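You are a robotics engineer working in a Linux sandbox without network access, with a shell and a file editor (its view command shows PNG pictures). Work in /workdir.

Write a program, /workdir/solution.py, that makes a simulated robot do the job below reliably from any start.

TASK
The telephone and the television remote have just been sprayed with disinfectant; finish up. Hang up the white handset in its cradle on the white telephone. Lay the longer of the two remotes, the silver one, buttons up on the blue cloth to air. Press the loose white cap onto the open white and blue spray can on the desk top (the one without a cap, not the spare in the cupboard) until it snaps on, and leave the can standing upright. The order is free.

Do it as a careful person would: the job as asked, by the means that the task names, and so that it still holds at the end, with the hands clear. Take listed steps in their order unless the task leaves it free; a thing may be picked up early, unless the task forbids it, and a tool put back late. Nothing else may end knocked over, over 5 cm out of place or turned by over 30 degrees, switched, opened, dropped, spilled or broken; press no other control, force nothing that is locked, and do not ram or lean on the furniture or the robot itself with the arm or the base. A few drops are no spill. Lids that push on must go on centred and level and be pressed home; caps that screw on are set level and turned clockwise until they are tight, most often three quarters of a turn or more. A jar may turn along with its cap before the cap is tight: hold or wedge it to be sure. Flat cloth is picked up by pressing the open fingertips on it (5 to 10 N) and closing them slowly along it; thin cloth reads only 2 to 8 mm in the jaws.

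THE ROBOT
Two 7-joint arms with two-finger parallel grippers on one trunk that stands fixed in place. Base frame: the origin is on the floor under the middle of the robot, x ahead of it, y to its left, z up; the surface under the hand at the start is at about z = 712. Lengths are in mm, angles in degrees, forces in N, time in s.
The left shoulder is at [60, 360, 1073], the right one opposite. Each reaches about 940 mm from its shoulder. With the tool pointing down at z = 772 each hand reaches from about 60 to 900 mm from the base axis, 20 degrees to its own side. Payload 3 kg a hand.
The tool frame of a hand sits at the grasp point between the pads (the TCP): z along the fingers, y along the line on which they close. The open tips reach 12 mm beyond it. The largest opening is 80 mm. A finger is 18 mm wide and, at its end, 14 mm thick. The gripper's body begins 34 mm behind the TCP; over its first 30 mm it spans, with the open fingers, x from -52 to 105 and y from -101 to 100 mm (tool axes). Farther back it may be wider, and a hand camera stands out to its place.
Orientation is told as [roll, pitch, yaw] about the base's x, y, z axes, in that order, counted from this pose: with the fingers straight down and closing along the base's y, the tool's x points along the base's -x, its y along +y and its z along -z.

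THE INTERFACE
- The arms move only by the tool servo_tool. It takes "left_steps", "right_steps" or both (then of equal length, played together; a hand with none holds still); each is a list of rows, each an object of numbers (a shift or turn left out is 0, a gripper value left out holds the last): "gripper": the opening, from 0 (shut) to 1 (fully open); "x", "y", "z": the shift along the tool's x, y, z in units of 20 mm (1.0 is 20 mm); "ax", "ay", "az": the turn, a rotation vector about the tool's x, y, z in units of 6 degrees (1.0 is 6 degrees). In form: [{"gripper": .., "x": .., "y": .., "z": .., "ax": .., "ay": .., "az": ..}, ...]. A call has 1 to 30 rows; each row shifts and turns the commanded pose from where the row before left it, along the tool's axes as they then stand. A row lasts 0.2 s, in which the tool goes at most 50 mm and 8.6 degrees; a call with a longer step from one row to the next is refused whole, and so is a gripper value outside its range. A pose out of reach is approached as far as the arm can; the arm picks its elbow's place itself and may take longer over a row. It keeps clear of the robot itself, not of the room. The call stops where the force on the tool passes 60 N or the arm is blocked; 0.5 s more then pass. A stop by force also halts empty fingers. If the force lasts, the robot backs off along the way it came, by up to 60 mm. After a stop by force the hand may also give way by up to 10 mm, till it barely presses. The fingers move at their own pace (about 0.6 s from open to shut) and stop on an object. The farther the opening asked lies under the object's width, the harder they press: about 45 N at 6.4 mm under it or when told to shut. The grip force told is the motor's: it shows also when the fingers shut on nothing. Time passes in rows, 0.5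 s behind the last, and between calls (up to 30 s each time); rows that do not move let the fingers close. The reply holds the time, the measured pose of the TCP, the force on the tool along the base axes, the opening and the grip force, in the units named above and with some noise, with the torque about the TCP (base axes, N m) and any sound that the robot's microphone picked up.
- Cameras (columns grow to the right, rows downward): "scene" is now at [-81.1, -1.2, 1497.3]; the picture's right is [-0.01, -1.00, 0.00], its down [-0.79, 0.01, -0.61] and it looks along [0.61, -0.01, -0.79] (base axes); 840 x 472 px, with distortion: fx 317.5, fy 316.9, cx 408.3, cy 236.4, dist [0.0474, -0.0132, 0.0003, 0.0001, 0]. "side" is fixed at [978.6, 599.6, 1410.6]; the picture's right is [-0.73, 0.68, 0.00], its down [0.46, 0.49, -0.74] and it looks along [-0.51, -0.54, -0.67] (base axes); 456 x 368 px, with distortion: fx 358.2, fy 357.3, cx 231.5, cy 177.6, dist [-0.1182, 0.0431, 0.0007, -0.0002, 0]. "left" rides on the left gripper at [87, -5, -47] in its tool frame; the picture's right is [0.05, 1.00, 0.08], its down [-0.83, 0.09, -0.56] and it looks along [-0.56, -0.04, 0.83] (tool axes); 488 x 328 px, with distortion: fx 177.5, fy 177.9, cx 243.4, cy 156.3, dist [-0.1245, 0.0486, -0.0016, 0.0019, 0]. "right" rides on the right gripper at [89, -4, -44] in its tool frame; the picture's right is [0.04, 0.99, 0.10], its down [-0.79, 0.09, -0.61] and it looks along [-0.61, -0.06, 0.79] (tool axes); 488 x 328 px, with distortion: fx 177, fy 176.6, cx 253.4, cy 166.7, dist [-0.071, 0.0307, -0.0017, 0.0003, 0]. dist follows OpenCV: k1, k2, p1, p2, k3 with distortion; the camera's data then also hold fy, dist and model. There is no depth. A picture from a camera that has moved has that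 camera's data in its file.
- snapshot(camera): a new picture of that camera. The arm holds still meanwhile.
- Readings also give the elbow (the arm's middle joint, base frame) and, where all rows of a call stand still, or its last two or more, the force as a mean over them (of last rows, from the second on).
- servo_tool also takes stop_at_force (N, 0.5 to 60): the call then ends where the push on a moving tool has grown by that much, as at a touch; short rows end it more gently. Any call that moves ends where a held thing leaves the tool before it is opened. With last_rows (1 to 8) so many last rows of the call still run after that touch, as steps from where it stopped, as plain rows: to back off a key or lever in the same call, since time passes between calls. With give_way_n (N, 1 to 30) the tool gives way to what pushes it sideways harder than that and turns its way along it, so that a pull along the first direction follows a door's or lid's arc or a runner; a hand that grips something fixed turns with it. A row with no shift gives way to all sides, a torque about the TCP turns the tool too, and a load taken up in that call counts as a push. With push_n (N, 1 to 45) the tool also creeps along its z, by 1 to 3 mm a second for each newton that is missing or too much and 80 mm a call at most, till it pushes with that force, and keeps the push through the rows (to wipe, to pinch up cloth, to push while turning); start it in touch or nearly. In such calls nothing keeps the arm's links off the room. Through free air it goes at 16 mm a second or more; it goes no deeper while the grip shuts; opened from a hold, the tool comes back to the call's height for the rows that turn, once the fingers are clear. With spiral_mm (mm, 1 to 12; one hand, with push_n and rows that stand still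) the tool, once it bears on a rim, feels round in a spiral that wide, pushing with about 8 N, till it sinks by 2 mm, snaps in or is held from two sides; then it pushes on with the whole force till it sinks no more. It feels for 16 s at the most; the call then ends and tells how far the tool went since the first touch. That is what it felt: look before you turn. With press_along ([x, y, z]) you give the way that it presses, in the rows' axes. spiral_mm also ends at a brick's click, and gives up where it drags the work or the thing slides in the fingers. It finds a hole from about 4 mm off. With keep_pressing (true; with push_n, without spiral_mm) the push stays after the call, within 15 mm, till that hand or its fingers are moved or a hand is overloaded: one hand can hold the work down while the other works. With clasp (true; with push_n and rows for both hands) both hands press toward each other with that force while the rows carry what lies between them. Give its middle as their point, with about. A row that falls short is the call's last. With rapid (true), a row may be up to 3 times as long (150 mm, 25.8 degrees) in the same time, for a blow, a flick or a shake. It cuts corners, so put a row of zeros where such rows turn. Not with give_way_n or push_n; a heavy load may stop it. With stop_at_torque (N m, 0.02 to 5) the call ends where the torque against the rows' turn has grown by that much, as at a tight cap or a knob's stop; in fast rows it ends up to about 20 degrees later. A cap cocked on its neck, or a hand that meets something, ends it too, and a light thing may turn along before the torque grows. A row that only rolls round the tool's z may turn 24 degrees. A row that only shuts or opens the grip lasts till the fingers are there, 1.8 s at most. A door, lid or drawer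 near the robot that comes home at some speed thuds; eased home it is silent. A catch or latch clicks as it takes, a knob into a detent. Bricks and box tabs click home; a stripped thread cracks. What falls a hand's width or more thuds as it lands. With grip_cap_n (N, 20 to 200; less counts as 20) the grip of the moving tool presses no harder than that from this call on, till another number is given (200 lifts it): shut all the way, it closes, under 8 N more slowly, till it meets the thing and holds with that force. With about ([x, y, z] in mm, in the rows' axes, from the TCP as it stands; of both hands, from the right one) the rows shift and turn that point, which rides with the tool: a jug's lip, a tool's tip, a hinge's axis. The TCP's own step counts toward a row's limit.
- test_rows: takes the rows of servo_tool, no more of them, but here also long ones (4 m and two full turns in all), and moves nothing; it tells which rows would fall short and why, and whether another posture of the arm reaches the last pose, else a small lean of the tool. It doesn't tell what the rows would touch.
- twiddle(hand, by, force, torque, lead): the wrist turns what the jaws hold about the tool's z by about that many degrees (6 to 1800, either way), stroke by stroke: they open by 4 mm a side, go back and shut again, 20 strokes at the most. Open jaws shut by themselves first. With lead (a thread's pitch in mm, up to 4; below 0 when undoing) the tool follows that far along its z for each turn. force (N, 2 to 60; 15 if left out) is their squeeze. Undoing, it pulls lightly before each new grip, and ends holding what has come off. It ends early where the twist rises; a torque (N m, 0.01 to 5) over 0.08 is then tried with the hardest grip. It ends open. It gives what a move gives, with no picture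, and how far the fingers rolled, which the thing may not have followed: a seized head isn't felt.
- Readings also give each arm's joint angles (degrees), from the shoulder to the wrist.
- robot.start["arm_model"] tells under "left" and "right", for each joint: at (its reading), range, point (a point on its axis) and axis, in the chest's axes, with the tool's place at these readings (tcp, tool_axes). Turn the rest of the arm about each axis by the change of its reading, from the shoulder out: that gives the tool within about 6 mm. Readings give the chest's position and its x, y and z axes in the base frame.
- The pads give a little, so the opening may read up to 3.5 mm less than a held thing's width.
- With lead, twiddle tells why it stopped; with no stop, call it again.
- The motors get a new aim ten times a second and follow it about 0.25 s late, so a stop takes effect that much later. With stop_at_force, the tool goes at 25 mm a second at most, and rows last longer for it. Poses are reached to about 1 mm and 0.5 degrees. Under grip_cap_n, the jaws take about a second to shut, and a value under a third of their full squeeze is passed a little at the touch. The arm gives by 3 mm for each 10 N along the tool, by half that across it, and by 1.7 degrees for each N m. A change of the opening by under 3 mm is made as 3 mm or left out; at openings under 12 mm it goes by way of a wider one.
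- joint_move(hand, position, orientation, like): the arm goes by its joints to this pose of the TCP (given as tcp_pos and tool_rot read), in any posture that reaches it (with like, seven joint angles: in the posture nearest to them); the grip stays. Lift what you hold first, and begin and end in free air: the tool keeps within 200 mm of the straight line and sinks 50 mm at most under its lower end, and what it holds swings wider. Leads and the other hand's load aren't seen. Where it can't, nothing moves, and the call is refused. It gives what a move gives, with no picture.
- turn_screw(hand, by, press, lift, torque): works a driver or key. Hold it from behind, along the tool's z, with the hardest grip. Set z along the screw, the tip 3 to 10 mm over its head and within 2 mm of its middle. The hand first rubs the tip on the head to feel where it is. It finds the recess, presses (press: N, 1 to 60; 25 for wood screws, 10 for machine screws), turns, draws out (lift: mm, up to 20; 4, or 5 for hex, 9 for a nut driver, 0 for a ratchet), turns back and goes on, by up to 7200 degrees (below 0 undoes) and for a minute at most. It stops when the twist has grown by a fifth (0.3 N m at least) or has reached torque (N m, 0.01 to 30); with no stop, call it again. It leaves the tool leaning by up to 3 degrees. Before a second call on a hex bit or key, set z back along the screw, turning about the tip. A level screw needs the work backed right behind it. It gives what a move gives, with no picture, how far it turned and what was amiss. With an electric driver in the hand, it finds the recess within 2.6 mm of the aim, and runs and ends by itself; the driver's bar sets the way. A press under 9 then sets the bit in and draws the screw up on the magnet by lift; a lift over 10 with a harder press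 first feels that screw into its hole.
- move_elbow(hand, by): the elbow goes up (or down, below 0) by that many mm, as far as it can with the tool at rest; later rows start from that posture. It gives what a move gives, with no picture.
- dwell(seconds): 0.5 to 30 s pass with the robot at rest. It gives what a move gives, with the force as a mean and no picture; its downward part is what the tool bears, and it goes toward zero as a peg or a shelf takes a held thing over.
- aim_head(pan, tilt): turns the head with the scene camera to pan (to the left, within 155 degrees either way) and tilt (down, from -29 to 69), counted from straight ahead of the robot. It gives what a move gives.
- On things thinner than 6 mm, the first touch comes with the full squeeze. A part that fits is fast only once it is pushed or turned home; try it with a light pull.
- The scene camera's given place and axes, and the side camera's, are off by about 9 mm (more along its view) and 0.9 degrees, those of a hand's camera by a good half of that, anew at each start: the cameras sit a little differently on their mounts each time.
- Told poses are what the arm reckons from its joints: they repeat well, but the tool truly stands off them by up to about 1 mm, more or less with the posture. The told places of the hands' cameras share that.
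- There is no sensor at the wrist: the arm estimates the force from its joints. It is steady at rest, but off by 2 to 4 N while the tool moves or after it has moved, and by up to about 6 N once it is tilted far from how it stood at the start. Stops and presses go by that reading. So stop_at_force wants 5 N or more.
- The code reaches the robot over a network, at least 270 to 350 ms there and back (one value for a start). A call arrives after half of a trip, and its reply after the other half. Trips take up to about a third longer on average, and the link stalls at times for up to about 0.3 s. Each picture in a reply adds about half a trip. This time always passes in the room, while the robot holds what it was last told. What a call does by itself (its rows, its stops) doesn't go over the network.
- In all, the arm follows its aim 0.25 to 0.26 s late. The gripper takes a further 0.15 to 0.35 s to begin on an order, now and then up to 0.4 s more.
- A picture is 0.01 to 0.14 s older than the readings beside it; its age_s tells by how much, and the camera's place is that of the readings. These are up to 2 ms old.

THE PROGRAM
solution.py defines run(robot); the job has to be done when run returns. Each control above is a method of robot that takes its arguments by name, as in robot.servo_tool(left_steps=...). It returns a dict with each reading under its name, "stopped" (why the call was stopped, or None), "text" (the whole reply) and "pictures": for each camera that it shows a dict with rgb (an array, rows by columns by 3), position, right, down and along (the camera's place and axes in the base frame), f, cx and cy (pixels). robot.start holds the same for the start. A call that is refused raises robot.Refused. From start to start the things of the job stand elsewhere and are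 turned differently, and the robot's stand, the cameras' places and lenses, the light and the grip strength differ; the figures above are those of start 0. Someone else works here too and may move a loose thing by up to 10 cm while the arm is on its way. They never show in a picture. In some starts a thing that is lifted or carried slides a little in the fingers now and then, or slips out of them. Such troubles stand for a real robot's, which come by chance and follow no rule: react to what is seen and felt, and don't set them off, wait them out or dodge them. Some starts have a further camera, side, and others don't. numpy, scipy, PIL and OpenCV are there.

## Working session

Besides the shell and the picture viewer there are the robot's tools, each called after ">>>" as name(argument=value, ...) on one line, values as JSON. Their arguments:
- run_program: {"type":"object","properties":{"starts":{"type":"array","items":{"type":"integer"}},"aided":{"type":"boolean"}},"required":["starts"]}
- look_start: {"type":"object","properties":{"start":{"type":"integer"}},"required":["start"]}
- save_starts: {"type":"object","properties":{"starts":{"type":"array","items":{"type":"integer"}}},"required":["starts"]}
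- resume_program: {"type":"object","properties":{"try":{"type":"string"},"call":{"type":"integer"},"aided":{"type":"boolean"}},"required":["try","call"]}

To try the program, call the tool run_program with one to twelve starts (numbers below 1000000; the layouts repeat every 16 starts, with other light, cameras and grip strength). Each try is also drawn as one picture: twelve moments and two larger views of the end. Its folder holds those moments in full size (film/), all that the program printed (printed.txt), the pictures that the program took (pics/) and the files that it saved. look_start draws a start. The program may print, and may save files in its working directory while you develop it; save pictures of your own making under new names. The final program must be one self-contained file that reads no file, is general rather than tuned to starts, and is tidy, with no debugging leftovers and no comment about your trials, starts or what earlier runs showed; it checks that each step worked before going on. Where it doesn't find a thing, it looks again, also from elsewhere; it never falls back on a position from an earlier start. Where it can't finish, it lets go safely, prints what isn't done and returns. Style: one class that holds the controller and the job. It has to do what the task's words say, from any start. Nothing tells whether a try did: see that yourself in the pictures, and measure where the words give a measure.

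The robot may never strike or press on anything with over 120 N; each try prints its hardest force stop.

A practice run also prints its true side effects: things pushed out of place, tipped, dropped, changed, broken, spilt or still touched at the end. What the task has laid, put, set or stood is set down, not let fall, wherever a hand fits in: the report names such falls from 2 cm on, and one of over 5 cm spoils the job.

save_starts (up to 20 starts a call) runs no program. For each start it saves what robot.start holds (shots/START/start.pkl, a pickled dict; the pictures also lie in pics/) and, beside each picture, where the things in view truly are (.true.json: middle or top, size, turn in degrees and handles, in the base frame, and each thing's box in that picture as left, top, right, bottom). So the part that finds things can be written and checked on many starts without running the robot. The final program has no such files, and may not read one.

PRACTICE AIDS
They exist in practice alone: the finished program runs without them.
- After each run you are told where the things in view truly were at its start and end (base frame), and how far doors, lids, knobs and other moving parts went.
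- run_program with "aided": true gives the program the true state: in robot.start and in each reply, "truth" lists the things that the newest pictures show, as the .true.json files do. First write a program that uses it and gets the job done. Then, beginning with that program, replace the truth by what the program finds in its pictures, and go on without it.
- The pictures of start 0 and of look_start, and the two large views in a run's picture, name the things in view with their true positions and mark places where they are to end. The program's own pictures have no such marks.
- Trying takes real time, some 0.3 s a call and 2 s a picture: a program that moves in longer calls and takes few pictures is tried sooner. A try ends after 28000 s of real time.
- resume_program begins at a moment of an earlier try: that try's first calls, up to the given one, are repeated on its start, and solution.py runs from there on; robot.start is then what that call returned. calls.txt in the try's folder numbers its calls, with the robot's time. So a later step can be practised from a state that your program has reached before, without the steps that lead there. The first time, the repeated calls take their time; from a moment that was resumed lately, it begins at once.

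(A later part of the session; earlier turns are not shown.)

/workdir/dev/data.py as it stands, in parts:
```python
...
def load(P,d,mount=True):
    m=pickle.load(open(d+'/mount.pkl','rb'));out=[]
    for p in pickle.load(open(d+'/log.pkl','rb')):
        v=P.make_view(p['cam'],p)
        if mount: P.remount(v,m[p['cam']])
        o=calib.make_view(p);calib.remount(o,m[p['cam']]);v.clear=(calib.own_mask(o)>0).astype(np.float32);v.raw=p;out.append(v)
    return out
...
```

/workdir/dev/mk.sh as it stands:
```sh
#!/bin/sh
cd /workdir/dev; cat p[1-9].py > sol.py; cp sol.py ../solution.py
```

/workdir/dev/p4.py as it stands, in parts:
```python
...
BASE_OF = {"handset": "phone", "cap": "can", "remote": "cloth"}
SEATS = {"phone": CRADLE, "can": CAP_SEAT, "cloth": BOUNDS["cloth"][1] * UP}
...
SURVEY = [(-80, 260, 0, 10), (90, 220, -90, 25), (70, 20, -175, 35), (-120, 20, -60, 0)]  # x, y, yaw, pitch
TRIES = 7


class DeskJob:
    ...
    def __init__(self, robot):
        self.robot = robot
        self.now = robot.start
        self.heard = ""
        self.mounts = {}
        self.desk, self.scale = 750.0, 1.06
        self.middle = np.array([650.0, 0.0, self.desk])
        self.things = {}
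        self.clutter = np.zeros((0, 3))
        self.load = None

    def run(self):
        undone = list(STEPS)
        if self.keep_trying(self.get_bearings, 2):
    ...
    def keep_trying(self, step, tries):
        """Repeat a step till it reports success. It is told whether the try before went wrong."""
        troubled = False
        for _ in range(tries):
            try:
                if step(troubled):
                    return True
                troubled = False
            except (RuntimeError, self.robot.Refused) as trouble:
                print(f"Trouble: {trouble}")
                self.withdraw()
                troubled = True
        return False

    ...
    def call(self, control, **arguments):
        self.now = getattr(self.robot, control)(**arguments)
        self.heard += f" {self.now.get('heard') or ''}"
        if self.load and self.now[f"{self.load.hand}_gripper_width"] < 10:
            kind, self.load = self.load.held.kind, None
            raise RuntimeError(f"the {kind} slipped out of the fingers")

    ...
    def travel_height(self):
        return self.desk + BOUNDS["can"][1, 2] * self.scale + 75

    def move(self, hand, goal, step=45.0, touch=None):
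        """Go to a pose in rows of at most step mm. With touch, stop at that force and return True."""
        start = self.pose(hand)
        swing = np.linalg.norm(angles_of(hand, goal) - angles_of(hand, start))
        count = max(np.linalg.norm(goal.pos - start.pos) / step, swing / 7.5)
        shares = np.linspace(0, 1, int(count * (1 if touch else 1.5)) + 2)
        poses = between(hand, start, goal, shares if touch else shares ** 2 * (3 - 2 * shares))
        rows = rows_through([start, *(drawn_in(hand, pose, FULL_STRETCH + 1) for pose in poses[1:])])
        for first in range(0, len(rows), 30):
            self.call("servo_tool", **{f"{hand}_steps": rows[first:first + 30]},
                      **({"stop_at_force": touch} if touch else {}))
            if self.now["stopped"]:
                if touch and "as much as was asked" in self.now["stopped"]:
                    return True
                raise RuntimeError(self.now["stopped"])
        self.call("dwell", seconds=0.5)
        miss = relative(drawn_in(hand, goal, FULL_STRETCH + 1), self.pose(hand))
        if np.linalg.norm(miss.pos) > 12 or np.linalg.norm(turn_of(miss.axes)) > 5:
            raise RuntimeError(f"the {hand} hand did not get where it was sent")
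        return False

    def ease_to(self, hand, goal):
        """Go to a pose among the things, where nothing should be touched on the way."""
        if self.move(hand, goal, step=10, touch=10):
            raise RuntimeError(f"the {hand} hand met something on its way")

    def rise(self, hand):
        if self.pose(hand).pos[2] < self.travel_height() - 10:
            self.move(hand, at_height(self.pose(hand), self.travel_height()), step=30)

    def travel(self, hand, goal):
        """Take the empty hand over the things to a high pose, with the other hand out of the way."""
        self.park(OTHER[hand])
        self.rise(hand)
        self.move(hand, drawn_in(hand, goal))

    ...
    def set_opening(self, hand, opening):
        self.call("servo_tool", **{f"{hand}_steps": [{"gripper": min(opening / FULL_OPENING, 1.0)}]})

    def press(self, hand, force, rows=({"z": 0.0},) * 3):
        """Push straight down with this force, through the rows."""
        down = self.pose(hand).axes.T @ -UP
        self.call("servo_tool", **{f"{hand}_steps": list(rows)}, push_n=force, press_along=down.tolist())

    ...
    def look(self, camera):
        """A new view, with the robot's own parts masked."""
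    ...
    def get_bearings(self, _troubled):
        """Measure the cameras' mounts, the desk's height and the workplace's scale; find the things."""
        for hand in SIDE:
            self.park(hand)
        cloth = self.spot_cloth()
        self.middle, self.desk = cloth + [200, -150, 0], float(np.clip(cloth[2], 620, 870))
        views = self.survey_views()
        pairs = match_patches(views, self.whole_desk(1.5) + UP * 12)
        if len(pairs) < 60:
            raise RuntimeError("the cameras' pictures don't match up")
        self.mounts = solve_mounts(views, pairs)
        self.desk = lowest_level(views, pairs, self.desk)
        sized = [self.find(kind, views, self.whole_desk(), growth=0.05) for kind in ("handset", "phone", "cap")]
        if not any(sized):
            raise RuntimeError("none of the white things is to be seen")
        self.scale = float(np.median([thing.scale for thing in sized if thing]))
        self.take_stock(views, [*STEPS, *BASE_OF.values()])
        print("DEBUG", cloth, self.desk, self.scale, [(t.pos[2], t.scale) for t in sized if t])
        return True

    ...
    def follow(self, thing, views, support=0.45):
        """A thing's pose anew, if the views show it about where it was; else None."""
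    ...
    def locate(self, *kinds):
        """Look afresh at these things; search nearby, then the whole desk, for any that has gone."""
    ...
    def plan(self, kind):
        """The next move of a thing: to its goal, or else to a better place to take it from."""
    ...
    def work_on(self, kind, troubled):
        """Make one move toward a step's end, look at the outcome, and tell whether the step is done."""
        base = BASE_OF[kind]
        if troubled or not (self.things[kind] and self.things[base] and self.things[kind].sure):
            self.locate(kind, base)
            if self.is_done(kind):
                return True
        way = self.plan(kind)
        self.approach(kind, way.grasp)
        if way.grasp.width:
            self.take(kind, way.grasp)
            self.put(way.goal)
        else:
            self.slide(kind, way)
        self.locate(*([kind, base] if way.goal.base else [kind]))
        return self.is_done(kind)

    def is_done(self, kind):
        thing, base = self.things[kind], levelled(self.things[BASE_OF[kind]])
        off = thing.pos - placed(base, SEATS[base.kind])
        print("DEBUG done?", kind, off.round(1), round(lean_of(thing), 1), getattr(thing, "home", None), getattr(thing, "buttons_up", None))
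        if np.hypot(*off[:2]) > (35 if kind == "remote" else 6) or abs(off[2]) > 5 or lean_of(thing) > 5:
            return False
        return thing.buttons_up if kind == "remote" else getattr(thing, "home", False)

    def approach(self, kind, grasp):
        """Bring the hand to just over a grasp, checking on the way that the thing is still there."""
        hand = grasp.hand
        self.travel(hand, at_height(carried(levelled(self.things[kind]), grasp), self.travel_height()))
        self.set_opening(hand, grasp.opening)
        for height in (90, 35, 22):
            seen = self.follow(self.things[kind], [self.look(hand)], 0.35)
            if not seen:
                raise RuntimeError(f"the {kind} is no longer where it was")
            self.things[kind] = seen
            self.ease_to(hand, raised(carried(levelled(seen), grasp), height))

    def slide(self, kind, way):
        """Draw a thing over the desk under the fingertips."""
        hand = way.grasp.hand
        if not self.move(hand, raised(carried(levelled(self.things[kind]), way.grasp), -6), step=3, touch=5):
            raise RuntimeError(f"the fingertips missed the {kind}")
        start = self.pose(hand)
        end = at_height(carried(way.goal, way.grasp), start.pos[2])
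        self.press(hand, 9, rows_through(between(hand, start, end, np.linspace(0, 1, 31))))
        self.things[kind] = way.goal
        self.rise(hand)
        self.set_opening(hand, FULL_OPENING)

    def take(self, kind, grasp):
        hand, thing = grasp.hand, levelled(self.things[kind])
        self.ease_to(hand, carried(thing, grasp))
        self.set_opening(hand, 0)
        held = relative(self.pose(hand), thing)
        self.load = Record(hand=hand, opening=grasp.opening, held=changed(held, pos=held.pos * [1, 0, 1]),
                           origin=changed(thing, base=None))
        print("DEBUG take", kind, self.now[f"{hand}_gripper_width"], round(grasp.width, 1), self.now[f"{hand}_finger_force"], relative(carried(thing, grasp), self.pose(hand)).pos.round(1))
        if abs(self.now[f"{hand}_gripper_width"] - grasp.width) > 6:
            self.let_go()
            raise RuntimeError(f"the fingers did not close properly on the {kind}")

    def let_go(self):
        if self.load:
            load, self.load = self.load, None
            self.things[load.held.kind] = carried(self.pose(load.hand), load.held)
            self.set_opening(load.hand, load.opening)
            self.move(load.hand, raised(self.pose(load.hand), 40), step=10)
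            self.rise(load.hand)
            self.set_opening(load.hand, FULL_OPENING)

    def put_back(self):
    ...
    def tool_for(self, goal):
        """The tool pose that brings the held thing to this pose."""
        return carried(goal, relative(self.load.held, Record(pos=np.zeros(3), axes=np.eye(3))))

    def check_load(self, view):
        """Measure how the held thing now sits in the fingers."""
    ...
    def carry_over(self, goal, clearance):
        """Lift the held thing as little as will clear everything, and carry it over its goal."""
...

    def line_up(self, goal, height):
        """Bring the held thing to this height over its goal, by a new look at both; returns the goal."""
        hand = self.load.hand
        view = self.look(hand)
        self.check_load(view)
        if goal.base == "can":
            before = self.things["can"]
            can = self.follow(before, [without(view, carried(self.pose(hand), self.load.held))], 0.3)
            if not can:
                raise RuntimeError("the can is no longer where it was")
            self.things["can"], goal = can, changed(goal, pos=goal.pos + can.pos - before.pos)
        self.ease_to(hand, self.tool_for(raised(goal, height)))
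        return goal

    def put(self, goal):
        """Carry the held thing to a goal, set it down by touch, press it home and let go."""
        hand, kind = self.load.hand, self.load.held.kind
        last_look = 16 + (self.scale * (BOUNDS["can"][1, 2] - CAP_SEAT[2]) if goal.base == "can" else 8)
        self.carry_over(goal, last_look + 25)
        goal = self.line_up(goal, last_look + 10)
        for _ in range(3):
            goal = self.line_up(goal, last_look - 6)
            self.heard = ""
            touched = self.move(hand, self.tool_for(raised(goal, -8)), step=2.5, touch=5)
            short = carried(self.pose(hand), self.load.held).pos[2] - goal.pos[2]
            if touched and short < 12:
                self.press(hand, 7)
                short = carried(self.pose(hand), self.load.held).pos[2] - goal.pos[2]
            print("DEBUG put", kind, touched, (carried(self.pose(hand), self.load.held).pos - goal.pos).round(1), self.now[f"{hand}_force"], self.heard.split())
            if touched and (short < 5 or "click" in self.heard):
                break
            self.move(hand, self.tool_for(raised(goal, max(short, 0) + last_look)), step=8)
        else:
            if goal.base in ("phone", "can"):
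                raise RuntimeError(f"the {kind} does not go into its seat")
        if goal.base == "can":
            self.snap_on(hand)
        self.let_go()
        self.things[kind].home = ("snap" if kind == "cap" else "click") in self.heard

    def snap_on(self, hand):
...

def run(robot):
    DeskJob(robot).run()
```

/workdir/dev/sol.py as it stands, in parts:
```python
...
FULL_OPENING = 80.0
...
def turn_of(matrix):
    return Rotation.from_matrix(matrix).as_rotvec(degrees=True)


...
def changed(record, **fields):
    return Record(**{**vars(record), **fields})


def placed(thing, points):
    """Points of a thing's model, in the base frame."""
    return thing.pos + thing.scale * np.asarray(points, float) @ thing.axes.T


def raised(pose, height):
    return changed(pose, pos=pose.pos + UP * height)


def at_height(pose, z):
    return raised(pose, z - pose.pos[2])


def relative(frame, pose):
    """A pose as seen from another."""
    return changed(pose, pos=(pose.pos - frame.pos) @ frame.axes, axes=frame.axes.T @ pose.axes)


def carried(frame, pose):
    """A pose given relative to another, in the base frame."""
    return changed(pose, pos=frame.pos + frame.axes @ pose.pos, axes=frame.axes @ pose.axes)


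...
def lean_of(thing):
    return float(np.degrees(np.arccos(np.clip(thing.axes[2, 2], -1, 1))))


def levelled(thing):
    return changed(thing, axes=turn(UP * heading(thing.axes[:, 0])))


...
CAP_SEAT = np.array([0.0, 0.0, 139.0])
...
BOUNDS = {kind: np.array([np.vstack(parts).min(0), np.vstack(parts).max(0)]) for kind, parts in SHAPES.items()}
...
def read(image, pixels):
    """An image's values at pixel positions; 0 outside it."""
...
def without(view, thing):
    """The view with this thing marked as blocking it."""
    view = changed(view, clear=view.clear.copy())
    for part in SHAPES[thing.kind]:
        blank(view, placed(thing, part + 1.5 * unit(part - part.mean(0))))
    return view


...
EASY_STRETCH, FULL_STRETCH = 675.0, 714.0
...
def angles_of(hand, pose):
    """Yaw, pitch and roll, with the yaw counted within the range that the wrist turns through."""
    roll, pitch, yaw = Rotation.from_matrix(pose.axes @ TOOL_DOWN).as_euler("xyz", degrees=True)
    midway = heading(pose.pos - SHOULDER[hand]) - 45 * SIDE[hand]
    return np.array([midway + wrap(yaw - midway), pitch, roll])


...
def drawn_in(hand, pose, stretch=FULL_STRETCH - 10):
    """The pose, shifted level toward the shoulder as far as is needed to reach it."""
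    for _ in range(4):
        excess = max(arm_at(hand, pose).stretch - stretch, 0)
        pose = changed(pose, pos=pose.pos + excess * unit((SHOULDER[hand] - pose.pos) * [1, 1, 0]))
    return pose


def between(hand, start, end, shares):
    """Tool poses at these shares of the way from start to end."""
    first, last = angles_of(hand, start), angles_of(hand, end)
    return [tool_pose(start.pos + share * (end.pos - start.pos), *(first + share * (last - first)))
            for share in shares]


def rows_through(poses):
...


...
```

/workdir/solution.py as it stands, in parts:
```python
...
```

```bash
cd /workdir
python - <<'E'
import re
p='dev/p4.py'; s=open(p).read()
s=s.replace('print("DEBUG ','debug("').replace('print("DEBUG",','debug("bearings",')
s=s.replace('''TRIES = 7

''','''HOME = {"handset": Record(sound="click", forces=(10, 15)), "cap": Record(sound="snap", forces=(14, 20, 26, 32, 38, 45))}
TRIES = 7


def debug(*words):  # DEBUG
    with open("debug.txt", "a") as file:  # DEBUG
        print(*words, file=file)  # DEBUG

''')
s=s.replace('''                print(f"Trouble: {trouble}")
''','''                print(f"Trouble: {trouble}")
                debug("TROUBLE", self.now["t"], trouble)
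''')
s=s.replace('''        self.load = None

    def run(self):''','''        self.load = None
        self.gone_home = set()

    def run(self):''')
# move with one correction
old=s[s.index('    def move(self, hand'):s.index('    def ease_to(')]
new='''    def steer(self, hand, goal, step, touch):
        start = self.pose(hand)
        swing = np.linalg.norm(angles_of(hand, goal) - angles_of(hand, start))
        count = max(np.linalg.norm(goal.pos - start.pos) / step, swing / 7.5)
        shares = np.linspace(0, 1, int(count * (1 if touch else 1.5)) + 2)
        poses = between(hand, start, goal, shares if touch else shares ** 2 * (3 - 2 * shares))
        rows = rows_through([start, *(drawn_in(hand, pose, FULL_STRETCH + 1) for pose in poses[1:])])
        for first in range(0, len(rows), 30):
            self.call("servo_tool", **{f"{hand}_steps": rows[first:first + 30]},
                      **({"stop_at_force": touch} if touch else {}))
            if self.now["stopped"]:
                if touch and "as much as was asked" in self.now["stopped"]:
                    return True
                raise RuntimeError(self.now["stopped"])
        self.call("dwell", seconds=0.5)
        return False

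    def move(self, hand, goal, step=45.0, touch=None):
        """Go to a pose in rows of at most step mm. With touch, stop at that force and return True."""
        for _ in range(2):
            if self.steer(hand, goal, step, touch):
                return True
            miss = relative(drawn_in(hand, goal, FULL_STRETCH + 1), self.pose(hand))
            if np.linalg.norm(miss.pos) < 4:
                break
            debug("missed", hand, self.now["t"], miss.pos.round(1), turn_of(miss.axes).round(1), goal.pos.round())
        if np.linalg.norm(miss.pos) > 12 or np.linalg.norm(turn_of(miss.axes)) > 5:
            raise RuntimeError(f"the {hand} hand did not get where it was sent")
        return False

'''
s=s.replace(old,new)
old=s[s.index('        way = self.plan(kind)\n'):s.index('    def approach(')]
new='''        way = self.plan(kind)
        if kind in HOME and self.in_place(kind):
            self.press_on_top(kind, way.grasp)
        elif way.grasp.width:
            self.take(kind, way.grasp)
            self.put(way.goal)
        else:
            self.slide(kind, way)
        self.locate(*([kind, base] if way.goal.base else [kind]))
        return self.is_done(kind)

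    def in_place(self, kind):
        thing, base = self.things[kind], levelled(self.things[BASE_OF[kind]])
        off = thing.pos - placed(base, SEATS[base.kind])
        debug("in place?", self.now["t"], kind, off.round(1), round(lean_of(thing), 1), self.gone_home, getattr(thing, "buttons_up", None))
        return np.hypot(*off[:2]) < (35 if kind == "remote" else 6) and abs(off[2]) < 5 and lean_of(thing) < 5

    def is_done(self, kind):
        return self.in_place(kind) and (kind in self.gone_home if kind in HOME else self.things[kind].buttons_up)

'''
s=s.replace(old,new)
s=s.replace('''        hand = way.grasp.hand
        if not self.move(hand, raised(carried(levelled(self.things[kind]), way.grasp), -6)''','''        hand = way.grasp.hand
        self.approach(kind, way.grasp)
        if not self.move(hand, raised(carried(levelled(self.things[kind]), way.grasp), -6)''')
s=s.replace('''        self.things[kind] = way.goal
        self.rise(hand)
        self.set_opening(hand, FULL_OPENING)

    def take(self, kind, grasp):
        hand, thing = grasp.hand, levelled(self.things[kind])
''','''        self.things[kind] = way.goal
        self.stand_clear(hand)

    def press_on_top(self, kind, grasp):
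        """Press a thing home with the shut fingertips."""
        hand, pose = grasp.hand, carried(levelled(self.things[kind]), grasp)
        self.travel(hand, at_height(pose, self.travel_height()))
        self.set_opening(hand, 0)
        if self.move(hand, pose, step=3, touch=5):
            self.press_home(hand, kind)
        self.stand_clear(hand)

    def stand_clear(self, hand):
        self.move(hand, raised(self.pose(hand), 40), step=10)
        self.rise(hand)
        self.set_opening(hand, FULL_OPENING)

    def take(self, kind, grasp):
        self.approach(kind, grasp)
        self.gone_home.discard(kind)
        hand, thing = grasp.hand, levelled(self.things[kind])
''')
s=s.replace('''            self.move(load.hand, raised(self.pose(load.hand), 40), step=10)
            self.rise(load.hand)
            self.set_opening(load.hand, FULL_OPENING)
''','''            self.stand_clear(load.hand)
''')
s=s.replace('''        self.heard += f" {self.now.get('heard') or ''}"
''','''        self.gone_home |= {kind for kind, home in HOME.items() if home.sound in str(self.now.get("heard"))}
        if self.now.get("heard"):  # DEBUG
            debug("heard", self.now["t"], self.now["heard"])
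''').replace('''        self.heard = ""
        self.mounts''','''        self.mounts''')
old=s[s.index('    def line_up('):s.index('def run(robot):')]
new='''    def line_up(self, goal, height):
        """Bring the held thing to this height over its goal, by a new look at both; returns the goal."""
        hand = self.load.hand
        view = self.look(hand)
        self.check_load(view)
        if goal.base:
            before = self.things[goal.base]
            base = self.follow(before, [without(view, carried(self.pose(hand), self.load.held))], 0.3)
            if goal.base == "cloth":  # DEBUG
                debug("cloth", base and (base.pos - before.pos).round(1))
            if not base and goal.base == "can":
                raise RuntimeError(f"the {goal.base} is no longer where it was")
            if goal.base == "can":
                self.things["can"], goal = base, changed(goal, pos=goal.pos + base.pos - before.pos)
        self.ease_to(hand, self.tool_for(raised(goal, height)))
        return goal

    def put(self, goal):
        """Carry the held thing to a goal, set it down by touch, press it home and let go."""
        hand, kind = self.load.hand, self.load.held.kind
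        has_seat = kind in HOME and goal.base
        last_look = 16 + (self.scale * (BOUNDS["can"][1, 2] - CAP_SEAT[2]) if goal.base == "can" else 8)
        self.carry_over(goal, last_look + 25)
        goal = self.line_up(goal, last_look + 10)
        for _ in range(3):
            goal = self.line_up(goal, last_look - 6)
            self.gone_home.discard(kind)
            touched = self.move(hand, self.tool_for(raised(goal, -8)), step=2.5, touch=5)
            short = carried(self.pose(hand), self.load.held).pos[2] - goal.pos[2]
            if touched and short < 12:
                self.press(hand, 7)
                short = carried(self.pose(hand), self.load.held).pos[2] - goal.pos[2]
            debug("put", self.now["t"], kind, touched, (carried(self.pose(hand), self.load.held).pos - goal.pos).round(1), self.now[f"{hand}_force"])
            if touched and (short < 5 or kind in self.gone_home):
                break
            self.move(hand, self.tool_for(raised(goal, max(short, 0) + last_look)), step=8)
        else:
            if has_seat:
                raise RuntimeError(f"the {kind} does not go into its seat")
        if has_seat:
            self.press_home(hand, kind)
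        self.let_go()

    def press_home(self, hand, kind):
        """Press harder and harder till the thing is heard to go home, then ease off."""
        for force in HOME[kind].forces:
            if kind not in self.gone_home:
                self.press(hand, force)
                debug("press", force, self.pose(hand).pos, self.now[f"{hand}_force"])
        if kind not in self.gone_home:
            self.steer(hand, raised(self.pose(hand), -6), step=1, touch=7)
            debug("press more", self.pose(hand).pos, self.now[f"{hand}_force"])
        self.press(hand, 4)
        debug("eased", self.pose(hand).pos, self.now[f"{hand}_force"])


'''
s=s.replace(old,new)
open(p,'w').write(s)
E
sh dev/mk.sh; python -m pyflakes solution.py 2>/dev/null; python -c "import solution"; grep -n "heard" dev/p4.py
```

```text
60:        self.gone_home |= {kind for kind, home in HOME.items() if home.sound in str(self.now.get("heard"))}
61:        if self.now.get("heard"):  # DEBUG
62:            debug("heard", self.now["t"], self.now["heard"])
534:        """Press harder and harder till the thing is heard to go home, then ease off."""
```

>>> run_program(starts=[1,2,3,4,5,6])

```text
start 1: the program ran to its end; ended at 440 s after 227 calls; force stops 0; side effects: none; picture: runs/013_start1/film.png
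truly, at the start (base frame, mm): telephone handset middle [639.0, 123.0, 708.0], turned 134.0 degrees; telephone cradle top [647.0, 380.0, 719.0], turned -86.0 degrees; television remote middle [390.0, -123.0, 698.0], turned -11.0 degrees; blue screen cloth middle [380.0, 214.0, 691.0], its own corners [[448.0, 292.0, 691.0], [305.0, 282.0, 690.0], [316.0, 140.0, 690.0], [456.0, 151.0, 690.0]], 100% lying open; disinfectant spray can middle [586.0, -31.0, 766.0], turned -129.0 degrees; disinfectant spray button middle [586.0, -31.0, 853.0], slid to -0.0 (shut 0.0, open 2.0); telephone redial key middle [603.0, 316.0, 721.0], slid to -0.0 (shut 0.0, open 2.0); telephone flash key middle [605.0, 286.0, 721.0], slid to -0.0 (shut 0.0, open 2.0); telephone star key middle [629.0, 322.0, 721.0], slid to -0.0 (shut 0.0, open 2.0); telephone number zero key middle [630.0, 303.0, 721.0], slid to -0.0 (shut 0.0, open 2.0); coiled handset cord middle [623.0, 273.0, 721.0]; telephone hash key middle [632.0, 284.0, 721.0], slid to -0.0 (shut 0.0, open 2.0); telephone number seven key middle [648.0, 323.0, 721.0], slid to -0.0 (shut 0.0, open 2.0); telephone number eight key middle [649.0, 304.0, 721.0], slid to -0.0 (shut 0.0, open 2.0); telephone number nine key middle [650.0, 285.0, 721.0], slid to -0.0 (shut 0.0, open 2.0); telephone number four key middle [666.0, 324.0, 721.0], slid to -0.0 (shut 0.0, open 2.0)
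truly, at the end (base frame, mm): telephone handset middle [644.0, 381.0, 740.0], turned -86.0 degrees; telephone cradle top [647.0, 380.0, 719.0], turned -86.0 degrees; television remote middle [377.0, 212.0, 703.0], turned -40.0 degrees; blue screen cloth middle [380.0, 214.0, 691.0], its own corners [[448.0, 292.0, 691.0], [305.0, 282.0, 690.0], [315.0, 140.0, 690.0], [457.0, 150.0, 690.0]], 100% lying open; disinfectant spray can middle [586.0, -31.0, 766.0], turned -129.0 degrees; stereo power button middle [445.0, 728.0, 771.0], slid to -0.0 (shut 0.0, open 2.0); black cleaner cap middle [471.0, -349.0, 841.0], turned 179.0 degrees; stereo source button middle [474.0, 730.0, 771.0], slid to -0.0 (shut 0.0, open 2.0); stereo tuning knob middle [456.0, 782.0, 780.0], turned to 0.0 degrees (shut 0.0, open 270.0)
truly, parts that move: disinfectant spray button slides from 0 (shut) to 2 (open) mm: -0 at the start, -0 to -0 on the way, -0 at the end; telephone redial key slides from 0 (shut) to 2 (open) mm: -0 at the start, -0 to -0 on the way, -0 at the end; telephone flash key slides from 0 (shut) to 2 (open) mm: -0 at the start, -0 to -0 on the way, -0 at the end; telephone star key slides from 0 (shut) to 2 (open) mm: -0 at the start, -0 to -0 on the way, -0 at the end; telephone number zero key slides from 0 (shut) to 2 (open) mm: -0 at the start, -0 to -0 on the way, -0 at the end; telephone hash key slides from 0 (shut) to 2 (open) mm: -0 at the start, -0 to -0 on the way, -0 at the end; telephone number seven key slides from 0 (shut) to 2 (open) mm: -0 at the start, -0 to -0 on the way, -0 at the end; telephone number eight key slides from 0 (shut) to 2 (open) mm: -0 at the start, -0 to -0 on the way, -0 at the end
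All done.

start 2: the program ran to its end; ended at 746 s after 376 calls; force stops 0; side effects: none; picture: runs/013_start2/film.png
truly, at the start (base frame, mm): telephone handset middle [930.0, 152.0, 801.0], turned -15.0 degrees; telephone cradle top [692.0, 112.0, 811.0], turned -89.0 degrees; television remote middle [369.0, -447.0, 788.0], turned -159.0 degrees; blue screen cloth middle [385.0, -58.0, 779.0], its own corners [[465.0, 26.0, 780.0], [306.0, 22.0, 779.0], [309.0, -136.0, 779.0], [467.0, -133.0, 779.0]], 100% lying open; disinfectant spray can middle [722.0, -347.0, 863.0], turned -108.0 degrees; stereo tuning knob middle [504.0, 572.0, 880.0], turned to 0.0 degrees (shut 0.0, open 270.0); stereo power button middle [488.0, 512.0, 869.0], slid to -0.0 (shut 0.0, open 2.0); stereo source button middle [521.0, 513.0, 869.0], slid to -0.0 (shut 0.0, open 2.0); disinfectant spray button middle [722.0, -347.0, 960.0], slid to -0.0 (shut 0.0, open 3.0); stereo disc lid middle [625.0, 527.0, 870.0], turned to -0.0 degrees (shut 0.0, open 100.0); music disc middle [624.0, 536.0, 860.0], turned -149.0 degrees; green fogger cap middle [448.0, -231.0, 913.0], turned -139.0 degrees; stereo middle [626.0, 543.0, 940.0], turned 1.0 degrees; black cleaner cap middle [453.0, -691.0, 948.0], turned 176.0 degrees; stereo play button middle [728.0, 516.0, 869.0], slid to -0.0 (shut 0.0, open 2.0); stereo back button middle [729.0, 487.0, 869.0], slid to -0.0 (shut 0.0, open 2.0)
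truly, at the end (base frame, mm): telephone handset middle [689.0, 112.0, 844.0], turned -89.0 degrees; telephone cradle top [692.0, 112.0, 811.0], turned -89.0 degrees; television remote middle [383.0, -60.0, 793.0], turned -150.0 degrees; blue screen cloth middle [385.0, -58.0, 779.0], its own corners [[465.0, 26.0, 780.0], [305.0, 22.0, 779.0], [308.0, -136.0, 779.0], [467.0, -132.0, 779.0]], 100% lying open; disinfectant spray can middle [722.0, -347.0, 863.0], turned -108.0 degrees; black cleaner cap middle [453.0, -691.0, 948.0], turned 176.0 degrees; stereo tuning knob middle [504.0, 572.0, 880.0], turned to 0.0 degrees (shut 0.0, open 270.0); stereo power button middle [488.0, 512.0, 869.0], slid to -0.0 (shut 0.0, open 2.0); black screen cleaner can middle [453.0, -691.0, 855.0], turned 176.0 degrees; stereo source button middle [521.0, 513.0, 869.0], slid to -0.0 (shut 0.0, open 2.0); card case lid middle [455.0, -574.0, 787.0], turned to -0.0 degrees (shut 0.0, open 115.0); metal card case middle [456.0, -575.0, 781.0], turned -127.0 degrees; black memory stick middle [494.0, -674.0, 781.0], turned -177.0 degrees; stereo disc lid middle [625.0, 527.0, 870.0], turned to -0.0 degrees (shut 0.0, open 100.0); music disc middle [624.0, 536.0, 860.0], turned -149.0 degrees; stereo remote play button middle [338.0, -324.0, 798.0], slid to -0.0 (shut 0.0, open 1.0)
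truly, parts that move: stereo tuning knob turns from 0 (shut) to 270 (open) degrees: 0 at the start, 0 to 0 on the way, 0 at the end; stereo power button slides from 0 (shut) to 2 (open) mm: -0 at the start, -0 to -0 on the way, -0 at the end; stereo source button slides from 0 (shut) to 2 (open) mm: -0 at the start, -0 to -0 on the way, -0 at the end; disinfectant spray button slides from 0 (shut) to 3 (open) mm: -0 at the start, -0 to -0 on the way, -0 at the end; stereo disc lid turns from 0 (shut) to 100 (open) degrees: -0 at the start, -0 to -0 on the way, -0 at the end; stereo play button slides from 0 (shut) to 2 (open) mm: -0 at the start, -0 to -0 on the way, -0 at the end; stereo back button slides from 0 (shut) to 2 (open) mm: -0 at the start, -0 to -0 on the way, -0 at the end; television remote last channel button slides from 0 (shut) to 1 (open) mm: -0 at the start, -0 to -0 on the way, -0 at the end
Trouble: the handset is no longer where it was
Trouble: the handset is no longer where it was
Trouble: the handset is no longer where it was
Trouble: the handset is no longer where it was
Not done: hanging up the handset

start 3: the program ran to its end; ended at 831 s after 410 calls; force stops 0; side effects: handset tipped; picture: runs/013_start3/film.png
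truly, at the start (base frame, mm): telephone handset middle [767.0, -162.0, 734.0], turned -104.0 degrees; telephone cradle top [668.0, 325.0, 745.0], turned -89.0 degrees; television remote middle [371.0, -177.0, 724.0], turned -162.0 degrees; blue screen cloth middle [384.0, 165.0, 716.0], its own corners [[458.0, 243.0, 716.0], [310.0, 239.0, 716.0], [314.0, 93.0, 716.0], [460.0, 96.0, 715.0]], 100% lying open; disinfectant spray can middle [582.0, -136.0, 794.0], turned -20.0 degrees; disinfectant spray button middle [582.0, -136.0, 884.0], slid to -0.0 (shut 0.0, open 2.0); black cleaner cap middle [450.0, -421.0, 872.0], turned 176.0 degrees; green fogger cap middle [453.0, 22.0, 840.0], turned -128.0 degrees; television remote last channel button middle [425.0, -159.0, 736.0], slid to -0.0 (shut 0.0, open 1.0); television remote number zero button middle [405.0, -166.0, 736.0], slid to -0.0 (shut 0.0, open 1.0); television remote number seven button middle [392.0, -184.0, 736.0], slid to -0.0 (shut 0.0, open 1.0); television remote number eight button middle [388.0, -171.0, 736.0], slid to -0.0 (shut 0.0, open 1.0); television remote number nine button middle [384.0, -159.0, 736.0], slid to -0.0 (shut 0.0, open 1.0); order sheet middle [601.0, -319.0, 713.0], its own corners [[699.0, -180.0, 713.0], [492.0, -189.0, 713.0], [503.0, -457.0, 713.0], [711.0, -448.0, 713.0]], 100% lying open; television remote number four button middle [375.0, -190.0, 736.0], slid to -0.0 (shut 0.0, open 1.0); card case lid middle [452.0, -313.0, 722.0], turned to -0.0 degrees (shut 0.0, open 115.0)
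truly, at the end (base frame, mm): telephone handset middle [712.0, 32.0, 745.0], turned -97.0 degrees; telephone cradle top [668.0, 325.0, 745.0], turned -89.0 degrees; television remote middle [384.0, 167.0, 729.0], turned -134.0 degrees; blue screen cloth middle [384.0, 165.0, 716.0], its own corners [[458.0, 243.0, 715.0], [310.0, 239.0, 716.0], [314.0, 93.0, 715.0], [460.0, 97.0, 715.0]], 100% lying open; disinfectant spray can middle [583.0, -135.0, 794.0], turned -21.0 degrees; black cleaner cap middle [450.0, -421.0, 872.0], turned 176.0 degrees; stereo power button middle [477.0, 694.0, 799.0], slid to -0.0 (shut 0.0, open 2.0); stereo source button middle [508.0, 695.0, 799.0], slid to -0.0 (shut 0.0, open 2.0); stereo tuning knob middle [491.0, 749.0, 809.0], turned to 0.0 degrees (shut 0.0, open 270.0); black screen cleaner can middle [450.0, -421.0, 786.0], turned 176.0 degrees; second binder clip lever middle [492.0, -632.0, 735.0], turned to -0.0 degrees (shut 0.0, open 38.0)
truly, parts that move: disinfectant spray button slides from 0 (shut) to 2 (open) mm: -0 at the start, -0 to -0 on the way, -0 at the end; television remote last channel button slides from 0 (shut) to 1 (open) mm: -0 at the start, -0 to -0 on the way, -0 at the end; television remote number zero button slides from 0 (shut) to 1 (open) mm: -0 at the start, -0 to -0 on the way, -0 at the end; television remote number seven button slides from 0 (shut) to 1 (open) mm: -0 at the start, -0 to -0 on the way, -0 at the end; television remote number eight button slides from 0 (shut) to 1 (open) mm: -0 at the start, -0 to -0 on the way, -0 at the end; television remote number nine button slides from 0 (shut) to 1 (open) mm: -0 at the start, -0 to -0 on the way, -0 at the end; television remote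 number four button slides from 0 (shut) to 1 (open) mm: -0 at the start, -0 to -0 on the way, -0 at the end; card case lid turns from 0 (shut) to 115 (open) degrees: -0 at the start, -0 to -0 on the way, -0 at the end
Trouble: the fingers did not close properly on the handset
Trouble: the handset is not to be seen
Trouble: the handset is not to be seen
Trouble: the handset is not to be seen
Trouble: the handset is not to be seen
Trouble: the handset is not to be seen
Not done: hanging up the handset

start 4: the program ran to its end; ended at 750 s after 367 calls; force stops 0; side effects: none; picture: runs/013_start4/film.png
truly, at the start (base frame, mm): telephone handset middle [877.0, -158.0, 815.0], turned -151.0 degrees; telephone cradle top [798.0, 206.0, 828.0], turned -85.0 degrees; television remote middle [479.0, -511.0, 804.0], turned 87.0 degrees; blue screen cloth middle [500.0, 15.0, 796.0], its own corners [[576.0, 104.0, 796.0], [416.0, 90.0, 795.0], [429.0, -69.0, 795.0], [588.0, -55.0, 795.0]], 100% lying open; disinfectant spray can middle [667.0, -313.0, 880.0], turned -82.0 degrees; disinfectant spray button middle [667.0, -313.0, 978.0], slid to -0.0 (shut 0.0, open 3.0); green fogger cap middle [579.0, -147.0, 931.0], turned -170.0 degrees; black cleaner cap middle [612.0, -616.0, 965.0], turned 180.0 degrees; green fogger can middle [579.0, -147.0, 861.0], turned -170.0 degrees; white spray cap middle [453.0, -143.0, 816.0], turned -161.0 degrees; television remote mute button middle [496.0, -422.0, 817.0], slid to -0.0 (shut 0.0, open 1.0); television remote channel up button middle [493.0, -447.0, 817.0], slid to -0.0 (shut 0.0, open 1.0); television remote power button middle [471.0, -420.0, 817.0], slid to -0.0 (shut 0.0, open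 1.0); television remote volume up button middle [470.0, -445.0, 817.0], slid to -0.0 (shut 0.0, open 1.0); television remote channel down button middle [492.0, -466.0, 817.0], slid to -0.0 (shut 0.0, open 1.0); television remote volume down button middle [469.0, -465.0, 817.0], slid to -0.0 (shut 0.0, open 1.0)
truly, at the end (base frame, mm): telephone handset middle [796.0, 208.0, 851.0], turned -87.0 degrees; telephone cradle top [798.0, 206.0, 828.0], turned -85.0 degrees; television remote middle [502.0, 13.0, 810.0], turned 36.0 degrees; blue screen cloth middle [500.0, 15.0, 796.0], its own corners [[576.0, 104.0, 796.0], [415.0, 90.0, 795.0], [429.0, -68.0, 796.0], [588.0, -55.0, 795.0]], 100% lying open; disinfectant spray can middle [667.0, -313.0, 880.0], turned -82.0 degrees; black cleaner cap middle [612.0, -616.0, 965.0], turned 180.0 degrees; stereo power button middle [565.0, 594.0, 886.0], slid to -0.0 (shut 0.0, open 2.0); stereo tuning knob middle [577.0, 655.0, 897.0], turned to 0.0 degrees (shut 0.0, open 270.0); stereo source button middle [599.0, 597.0, 886.0], slid to -0.0 (shut 0.0, open 2.0); black screen cleaner can middle [612.0, -616.0, 872.0], turned 180.0 degrees
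truly, parts that move: disinfectant spray button slides from 0 (shut) to 3 (open) mm: -0 at the start, -0 to -0 on the way, -0 at the end; television remote mute button slides from 0 (shut) to 1 (open) mm: -0 at the start, -0 to -0 on the way, -0 at the end; television remote channel up button slides from 0 (shut) to 1 (open) mm: -0 at the start, -0 to -0 on the way, -0 at the end; television remote power button slides from 0 (shut) to 1 (open) mm: -0 at the start, -0 to -0 on the way, -0 at the end; television remote volume up button slides from 0 (shut) to 1 (open) mm: -0 at the start, -0 to -0 on the way, -0 at the end; television remote channel down button slides from 0 (shut) to 1 (open) mm: -0 at the start, -0 to -0 on the way, -0 at the end; television remote volume down button slides from 0 (shut) to 1 (open) mm: -0 at the start, -0 to -0 on the way, -0 at the end; stereo power button slides from 0 (shut) to 2 (open) mm: -0 at the start, -0 to -0 on the way, -0 at the end
Trouble: neither hand has a free way to move the cap
Trouble: neither hand has a free way to move the cap
Trouble: neither hand has a free way to move the cap
Trouble: neither hand has a free way to move the cap
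Trouble: neither hand has a free way to move the cap
Trouble: neither hand has a free way to move the cap
Trouble: neither hand has a free way to move the cap
Not done: capping the spray can

start 5: the program ran to its end; ended at 636 s after 321 calls; force stops 0; side effects: none; picture: runs/013_start5/film.png
truly, at the start (base frame, mm): telephone handset middle [493.0, 81.0, 720.0], turned 10.0 degrees; telephone cradle top [618.0, 307.0, 731.0], turned -85.0 degrees; television remote middle [348.0, -213.0, 710.0], turned -178.0 degrees; blue screen cloth middle [351.0, 135.0, 703.0], its own corners [[419.0, 215.0, 703.0], [275.0, 203.0, 702.0], [288.0, 60.0, 702.0], [430.0, 73.0, 702.0]], 100% lying open; disinfectant spray can middle [660.0, -11.0, 778.0], turned -111.0 degrees; disinfectant spray button middle [660.0, -11.0, 866.0], slid to -0.0 (shut 0.0, open 2.0); green fogger cap middle [413.0, -10.0, 823.0], turned 179.0 degrees; telephone flash key middle [578.0, 212.0, 732.0], slid to -0.0 (shut 0.0, open 2.0); telephone redial key middle [575.0, 242.0, 732.0], slid to -0.0 (shut 0.0, open 2.0); telephone number zero key middle [603.0, 229.0, 732.0], slid to -0.0 (shut 0.0, open 2.0); telephone hash key middle [604.0, 210.0, 732.0], slid to -0.0 (shut 0.0, open 2.0); telephone star key middle [601.0, 248.0, 732.0], slid to -0.0 (shut 0.0, open 2.0); telephone number eight key middle [621.0, 230.0, 732.0], slid to -0.0 (shut 0.0, open 2.0); telephone number nine key middle [623.0, 211.0, 732.0], slid to -0.0 (shut 0.0, open 2.0); telephone number seven key middle [620.0, 249.0, 732.0], slid to -0.0 (shut 0.0, open 2.0); green fogger can middle [413.0, -10.0, 761.0], turned 179.0 degrees
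truly, at the end (base frame, mm): telephone handset middle [616.0, 308.0, 752.0], turned -86.0 degrees; telephone cradle top [618.0, 307.0, 731.0], turned -85.0 degrees; television remote middle [350.0, 134.0, 715.0], turned 135.0 degrees; blue screen cloth middle [351.0, 135.0, 702.0], its own corners [[419.0, 215.0, 703.0], [275.0, 202.0, 702.0], [288.0, 61.0, 702.0], [429.0, 73.0, 702.0]], 100% lying open; disinfectant spray can middle [660.0, -12.0, 778.0], turned -111.0 degrees; black cleaner cap middle [451.0, -431.0, 854.0], turned 180.0 degrees; stereo power button middle [409.0, 655.0, 783.0], slid to -0.0 (shut 0.0, open 2.0); stereo tuning knob middle [420.0, 709.0, 793.0], turned to 0.0 degrees (shut 0.0, open 270.0); stereo source button middle [439.0, 657.0, 783.0], slid to -0.0 (shut 0.0, open 2.0); stereo disc lid middle [532.0, 676.0, 784.0], turned to -0.0 degrees (shut 0.0, open 100.0); music disc middle [531.0, 684.0, 775.0], turned -145.0 degrees; black screen cleaner can middle [451.0, -431.0, 771.0], turned 180.0 degrees
truly, parts that move: disinfectant spray button slides from 0 (shut) to 2 (open) mm: -0 at the start, -0 to -0 on the way, -0 at the end; telephone flash key slides from 0 (shut) to 2 (open) mm: -0 at the start, -0 to -0 on the way, -0 at the end; telephone redial key slides from 0 (shut) to 2 (open) mm: -0 at the start, -0 to -0 on the way, -0 at the end; telephone number zero key slides from 0 (shut) to 2 (open) mm: -0 at the start, -0 to -0 on the way, -0 at the end; telephone hash key slides from 0 (shut) to 2 (open) mm: -0 at the start, -0 to -0 on the way, -0 at the end; telephone star key slides from 0 (shut) to 2 (open) mm: -0 at the start, -0 to -0 on the way, -0 at the end; telephone number eight key slides from 0 (shut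) to 2 (open) mm: -0 at the start, -0 to -0 on the way, -0 at the end; telephone number nine key slides from 0 (shut) to 2 (open) mm: -0 at the start, -0 to -0 on the way, -0 at the end
Trouble: the handset does not go into its seat
Trouble while withdrawing: the left hand met something on its way
All done.

start 6: the program ran to its end; ended at 1327 s after 632 calls; force stops 0; side effects: none; picture: runs/013_start6/film.png
truly, at the start (base frame, mm): telephone handset middle [815.0, 66.0, 804.0], turned -119.0 degrees; telephone cradle top [906.0, 279.0, 817.0], turned -92.0 degrees; television remote middle [562.0, -265.0, 793.0], turned -170.0 degrees; blue screen cloth middle [588.0, 122.0, 785.0], its own corners [[672.0, 203.0, 783.0], [513.0, 207.0, 784.0], [509.0, 47.0, 784.0], [668.0, 43.0, 784.0]], 99% lying open; disinfectant spray can middle [898.0, -63.0, 869.0], turned 120.0 degrees; green fogger cap middle [653.0, -51.0, 919.0], turned -178.0 degrees; coiled handset cord middle [691.0, 213.0, 794.0]; green fogger can middle [653.0, -51.0, 849.0], turned -178.0 degrees; television remote number nine button middle [579.0, -248.0, 806.0], slid to -0.0 (shut 0.0, open 1.0); television remote number six button middle [560.0, -251.0, 806.0], slid to -0.0 (shut 0.0, open 1.0); stereo remote back button middle [547.0, -151.0, 803.0], slid to -0.0 (shut 0.0, open 1.0); television remote number zero button middle [601.0, -258.0, 806.0], slid to -0.0 (shut 0.0, open 1.0); television remote number eight button middle [582.0, -262.0, 806.0], slid to -0.0 (shut 0.0, open 1.0); television remote last channel button middle [624.0, -254.0, 806.0], slid to -0.0 (shut 0.0, open 1.0); television remote number three button middle [540.0, -255.0,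 806.0], slid to -0.0 (shut 0.0, open 1.0); television remote number five button middle [562.0, -265.0, 806.0], slid to -0.0 (shut 0.0, open 1.0)
truly, at the end (base frame, mm): telephone handset middle [906.0, 279.0, 840.0], turned -91.0 degrees; telephone cradle top [906.0, 279.0, 817.0], turned -92.0 degrees; television remote middle [586.0, 123.0, 798.0], turned 150.0 degrees; blue screen cloth middle [588.0, 122.0, 784.0], its own corners [[671.0, 193.0, 785.0], [513.0, 206.0, 784.0], [509.0, 48.0, 784.0], [667.0, 44.0, 784.0]], 98% lying open; disinfectant spray can middle [898.0, -63.0, 869.0], turned 120.0 degrees; black cleaner cap middle [629.0, -518.0, 954.0], turned 173.0 degrees; black screen cleaner can middle [629.0, -518.0, 861.0], turned 173.0 degrees; keyboard tick key middle [375.0, -683.0, 711.0], slid to -0.0 (shut 0.0, open 4.0); keyboard tab key middle [354.0, -687.0, 710.0], slid to -0.0 (shut 0.0, open 4.0); keyboard caps key middle [334.0, -688.0, 709.0], slid to -0.0 (shut 0.0, open 4.0)
truly, parts that move: television remote number nine button slides from 0 (shut) to 1 (open) mm: -0 at the start, -0 to -0 on the way, -0 at the end; television remote number six button slides from 0 (shut) to 1 (open) mm: -0 at the start, -0 to -0 on the way, -0 at the end; stereo remote back button slides from 0 (shut) to 1 (open) mm: -0 at the start, -0 to -0 on the way, -0 at the end; television remote number zero button slides from 0 (shut) to 1 (open) mm: -0 at the start, -0 to -0 on the way, -0 at the end; television remote number eight button slides from 0 (shut) to 1 (open) mm: -0 at the start, -0 to -0 on the way, -0 at the end; television remote last channel button slides from 0 (shut) to 1 (open) mm: -0 at the start, -0 to -0 on the way, -0 at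 the end; television remote number three button slides from 0 (shut) to 1 (open) mm: -0 at the start, -0 to -0 on the way, -0 at the end; television remote number five button slides from 0 (shut) to 1 (open) mm: -0 at the start, -0 to -0 on the way, -0 at the end
Trouble: the can is no longer where it was
Trouble: the can is no longer where it was
Trouble: the can is no longer where it was
Trouble: the can is no longer where it was
Trouble: the can is no longer where it was
Trouble: the can is no longer where it was
Trouble: the can is no longer where it was
Not done: capping the spray can
```

```bash
cd /workdir; grep -v "^find" runs/013_start2/debug.txt | cut -c1-170 | head -60; ls runs/013_start2/pics | wc -l
```

```text
bearings [378.31847018 -59.84564117 778.5317961 ] 776.4899084979988 1.098947950729474 [(np.float64(778.2875146855655), np.float64(1.098947950729474)), (np.float64(776.988
plan handset True left cost 79 at [ 0.  0. 59.] None [-196.   40.    0.] [-136.   40.    0.] to [812. 215. 776.] None 708 621
in place? 104.5 handset [238.2  42.1 -32.6] 0.0 set() None
follow handset [931.5 155.5 778.3] [-0.1  0.3  0. ] 75.1 lean 0.0 1.0 99
follow handset [931.2 155.6 778.3] [-0.3  0.1  0. ] 75.1 lean 0.0 0.94 145
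follow handset [930.7 155.  778.3] [-0.5 -0.6  0. ] 75.1 lean 0.0 0.53 187
missed left 147.1 [-4.2 -1.8  3.5] [ 0.3 -0.2  0.2] [813. 214. 877.]
follow handset [810.2 217.3 776.7] [-1.4  2.1  0.2] 133.1 lean 0.1 0.08 354
in place? 175.1 handset [133.3  91.9 -35.2] 0.0 set() None
plan handset True left cost 12 at [16.  0. 34.] 41.760022127720006 [-64.   0.   0.] [-179.    0.    0.] to [693. 113. 811.] phone 687 607
in place? 175.1 handset [133.3  91.9 -35.2] 0.0 set() None
follow handset [826.6 204.3 775.6] [-0.  -0.8  0. ] 115.8 lean 0.0 0.98 121
follow handset [827.2 204.2 775.6] [ 0.5 -0.1  0. ] 115.7 lean 0.0 0.96 189
follow handset [827.4 203.7 775.6] [ 0.2 -0.4  0. ] 115.7 lean 0.0 0.76 230
take handset 41.1 41.8 25.4 [-0.1  0.1  0.2]
load [0.2 0.  0.2] [ 0.   0.2 -0. ] 0.56 0.56
follow phone [692.5  64.4 775.7] [-1.  -0.3  0. ] 0.7 lean 0.0 0.94 131
load [ 0.2 -0.1  0.1] [ 0.  -0.1 -0.1] 0.51 0.5
follow phone [692.3  64.6 775.7] [-1.3 -0.2  0. ] 0.7 lean 0.0 0.91 168
heard 232.3 click
put 233.8 handset True [ 0.6 -0.2  7.5] [0.5, 0.0, 4.2]
eased [709.8 113.4 852.5] [1.0, 0.7, 3.1]
follow handset [689.4 113.1 820.9] [-4.3  0.2  2.4] 1.6 lean 1.6 0.5 401
follow phone [693.4  64.1 775.2] [-0.2 -0.7 -0.5] 0.8 lean 0.3 0.93 318
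in place? 267.4 handset [-3.9  0.7 10.5] 1.6 {'handset'} None
plan handset True left cost 2 at [ 0.  0. 34.] 41.760022127720006 [2. 0. 0.] [1. 0. 0.] to [693. 112. 810.] phone 588 592
in place? 267.4 handset [-3.9  0.7 10.5] 1.6 {'handset'} None
follow handset [687.4 113.2 820.9] [-2.   0.1  0. ] 0.9 lean 1.6 0.48 145
follow handset [684.2 114.3 820.9] [-3.2  1.2  0. ] 0.0 lean 1.6 0.31 202
TROUBLE 280.8 the handset is no longer where it was
follow handset [690.4 113.4 821.3] [2.9 0.2 0.4] 1.1 lean 3.7 0.56 403
follow phone [693.6  63.9 775.1] [ 0.2 -0.2 -0.1] 0.6 lean 0.5 0.91 315
in place? 314.9 handset [-3.4  1.1 11. ] 3.7 {'handset'} None
plan handset True left cost 2 at [ 0.  0. 34.] 41.760022127720006 [1. 0. 0.] [1. 0. 0.] to [694. 112. 810.] phone 589 593
in place? 314.9 handset [-3.4  1.1 11. ] 3.7 {'handset'} None
follow handset [689.1 113.2 821.3] [-1.2 -0.2  0. ] 1.6 lean 3.7 0.4 142
follow handset [686.8 114.8 821.3] [-2.3  1.6  0. ] 0.7 lean 3.7 0.45 201
follow handset [687.  113.4 821.3] [ 0.1 -1.4  0. ] 0.9 lean 3.7 0.29 248
TROUBLE 333.4 the handset is no longer where it was
follow handset [691.1 113.4 821.9] [ 4.3 -1.4  0.6] 1.0 lean 5.8 0.64 405
follow phone [693.6  63.9 775.1] [-0. -0.  0.] 0.5 lean 0.7 0.89 319
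in place? 368.2 handset [-2.7  1.2 11.6] 5.8 {'handset'} None
plan handset True left cost 1 at [ 0.  0. 34.] 41.760022127720006 [1. 0. 0.] [0. 0. 0.] to [694. 112. 810.] phone 590 593
in place? 368.2 handset [-2.7  1.2 11.6] 5.8 {'handset'} None
follow handset [690.5 112.5 821.9] [-0.6 -0.9  0. ] 1.4 lean 5.8 0.48 142
follow handset [693.4 113.9 821.9] [2.9 1.4 0. ] 1.0 lean 5.8 0.4 188
follow handset [693.6 113.9 821.9] [0.2 0.  0. ] 1.1 lean 5.8 0.34 243
TROUBLE 386.4 the handset is no longer where it was
follow handset [691.8 113.5 821.5] [-1.7 -0.3 -0.5] 1.2 lean 6.7 0.65 401
follow phone [693.6  64.  775. ] [ 0.   0.1 -0.2] 0.6 lean 0.6 0.91 319
in place? 421.3 handset [-2.   1.2 11.3] 6.7 {'handset'} None
plan handset True left cost 1 at [ 0.  0. 34.] 41.760022127720006 [1. 0. 0.] [1. 0. 0.] to [694. 112. 810.] phone 590 593
in place? 421.3 handset [-2.   1.2 11.3] 6.7 {'handset'} None
follow handset [692.1 112.9 821.5] [ 0.4 -0.6  0. ] 1.1 lean 6.7 0.69 137
follow handset [692.8 113.7 821.5] [0.6 0.8 0. ] 1.0 lean 6.7 0.61 185
follow handset [693.2 113.7 821.5] [0.4 0.  0. ] 1.1 lean 6.7 0.65 245
take handset 41.1 41.8 25.9 [ 0.8 -0.4 -0.6]
load [-0.1  0.7 -2.2] [-0.   5.2 -0.3] 0.77 0.77
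follow phone [694.8  64.3 775. ] [1.2 0.3 0. ] 0.8 lean 0.6 0.6 76
load [ 0.7 -0.2  1.6] [-0.   1.3  0.2] 0.75 0.75
164
```

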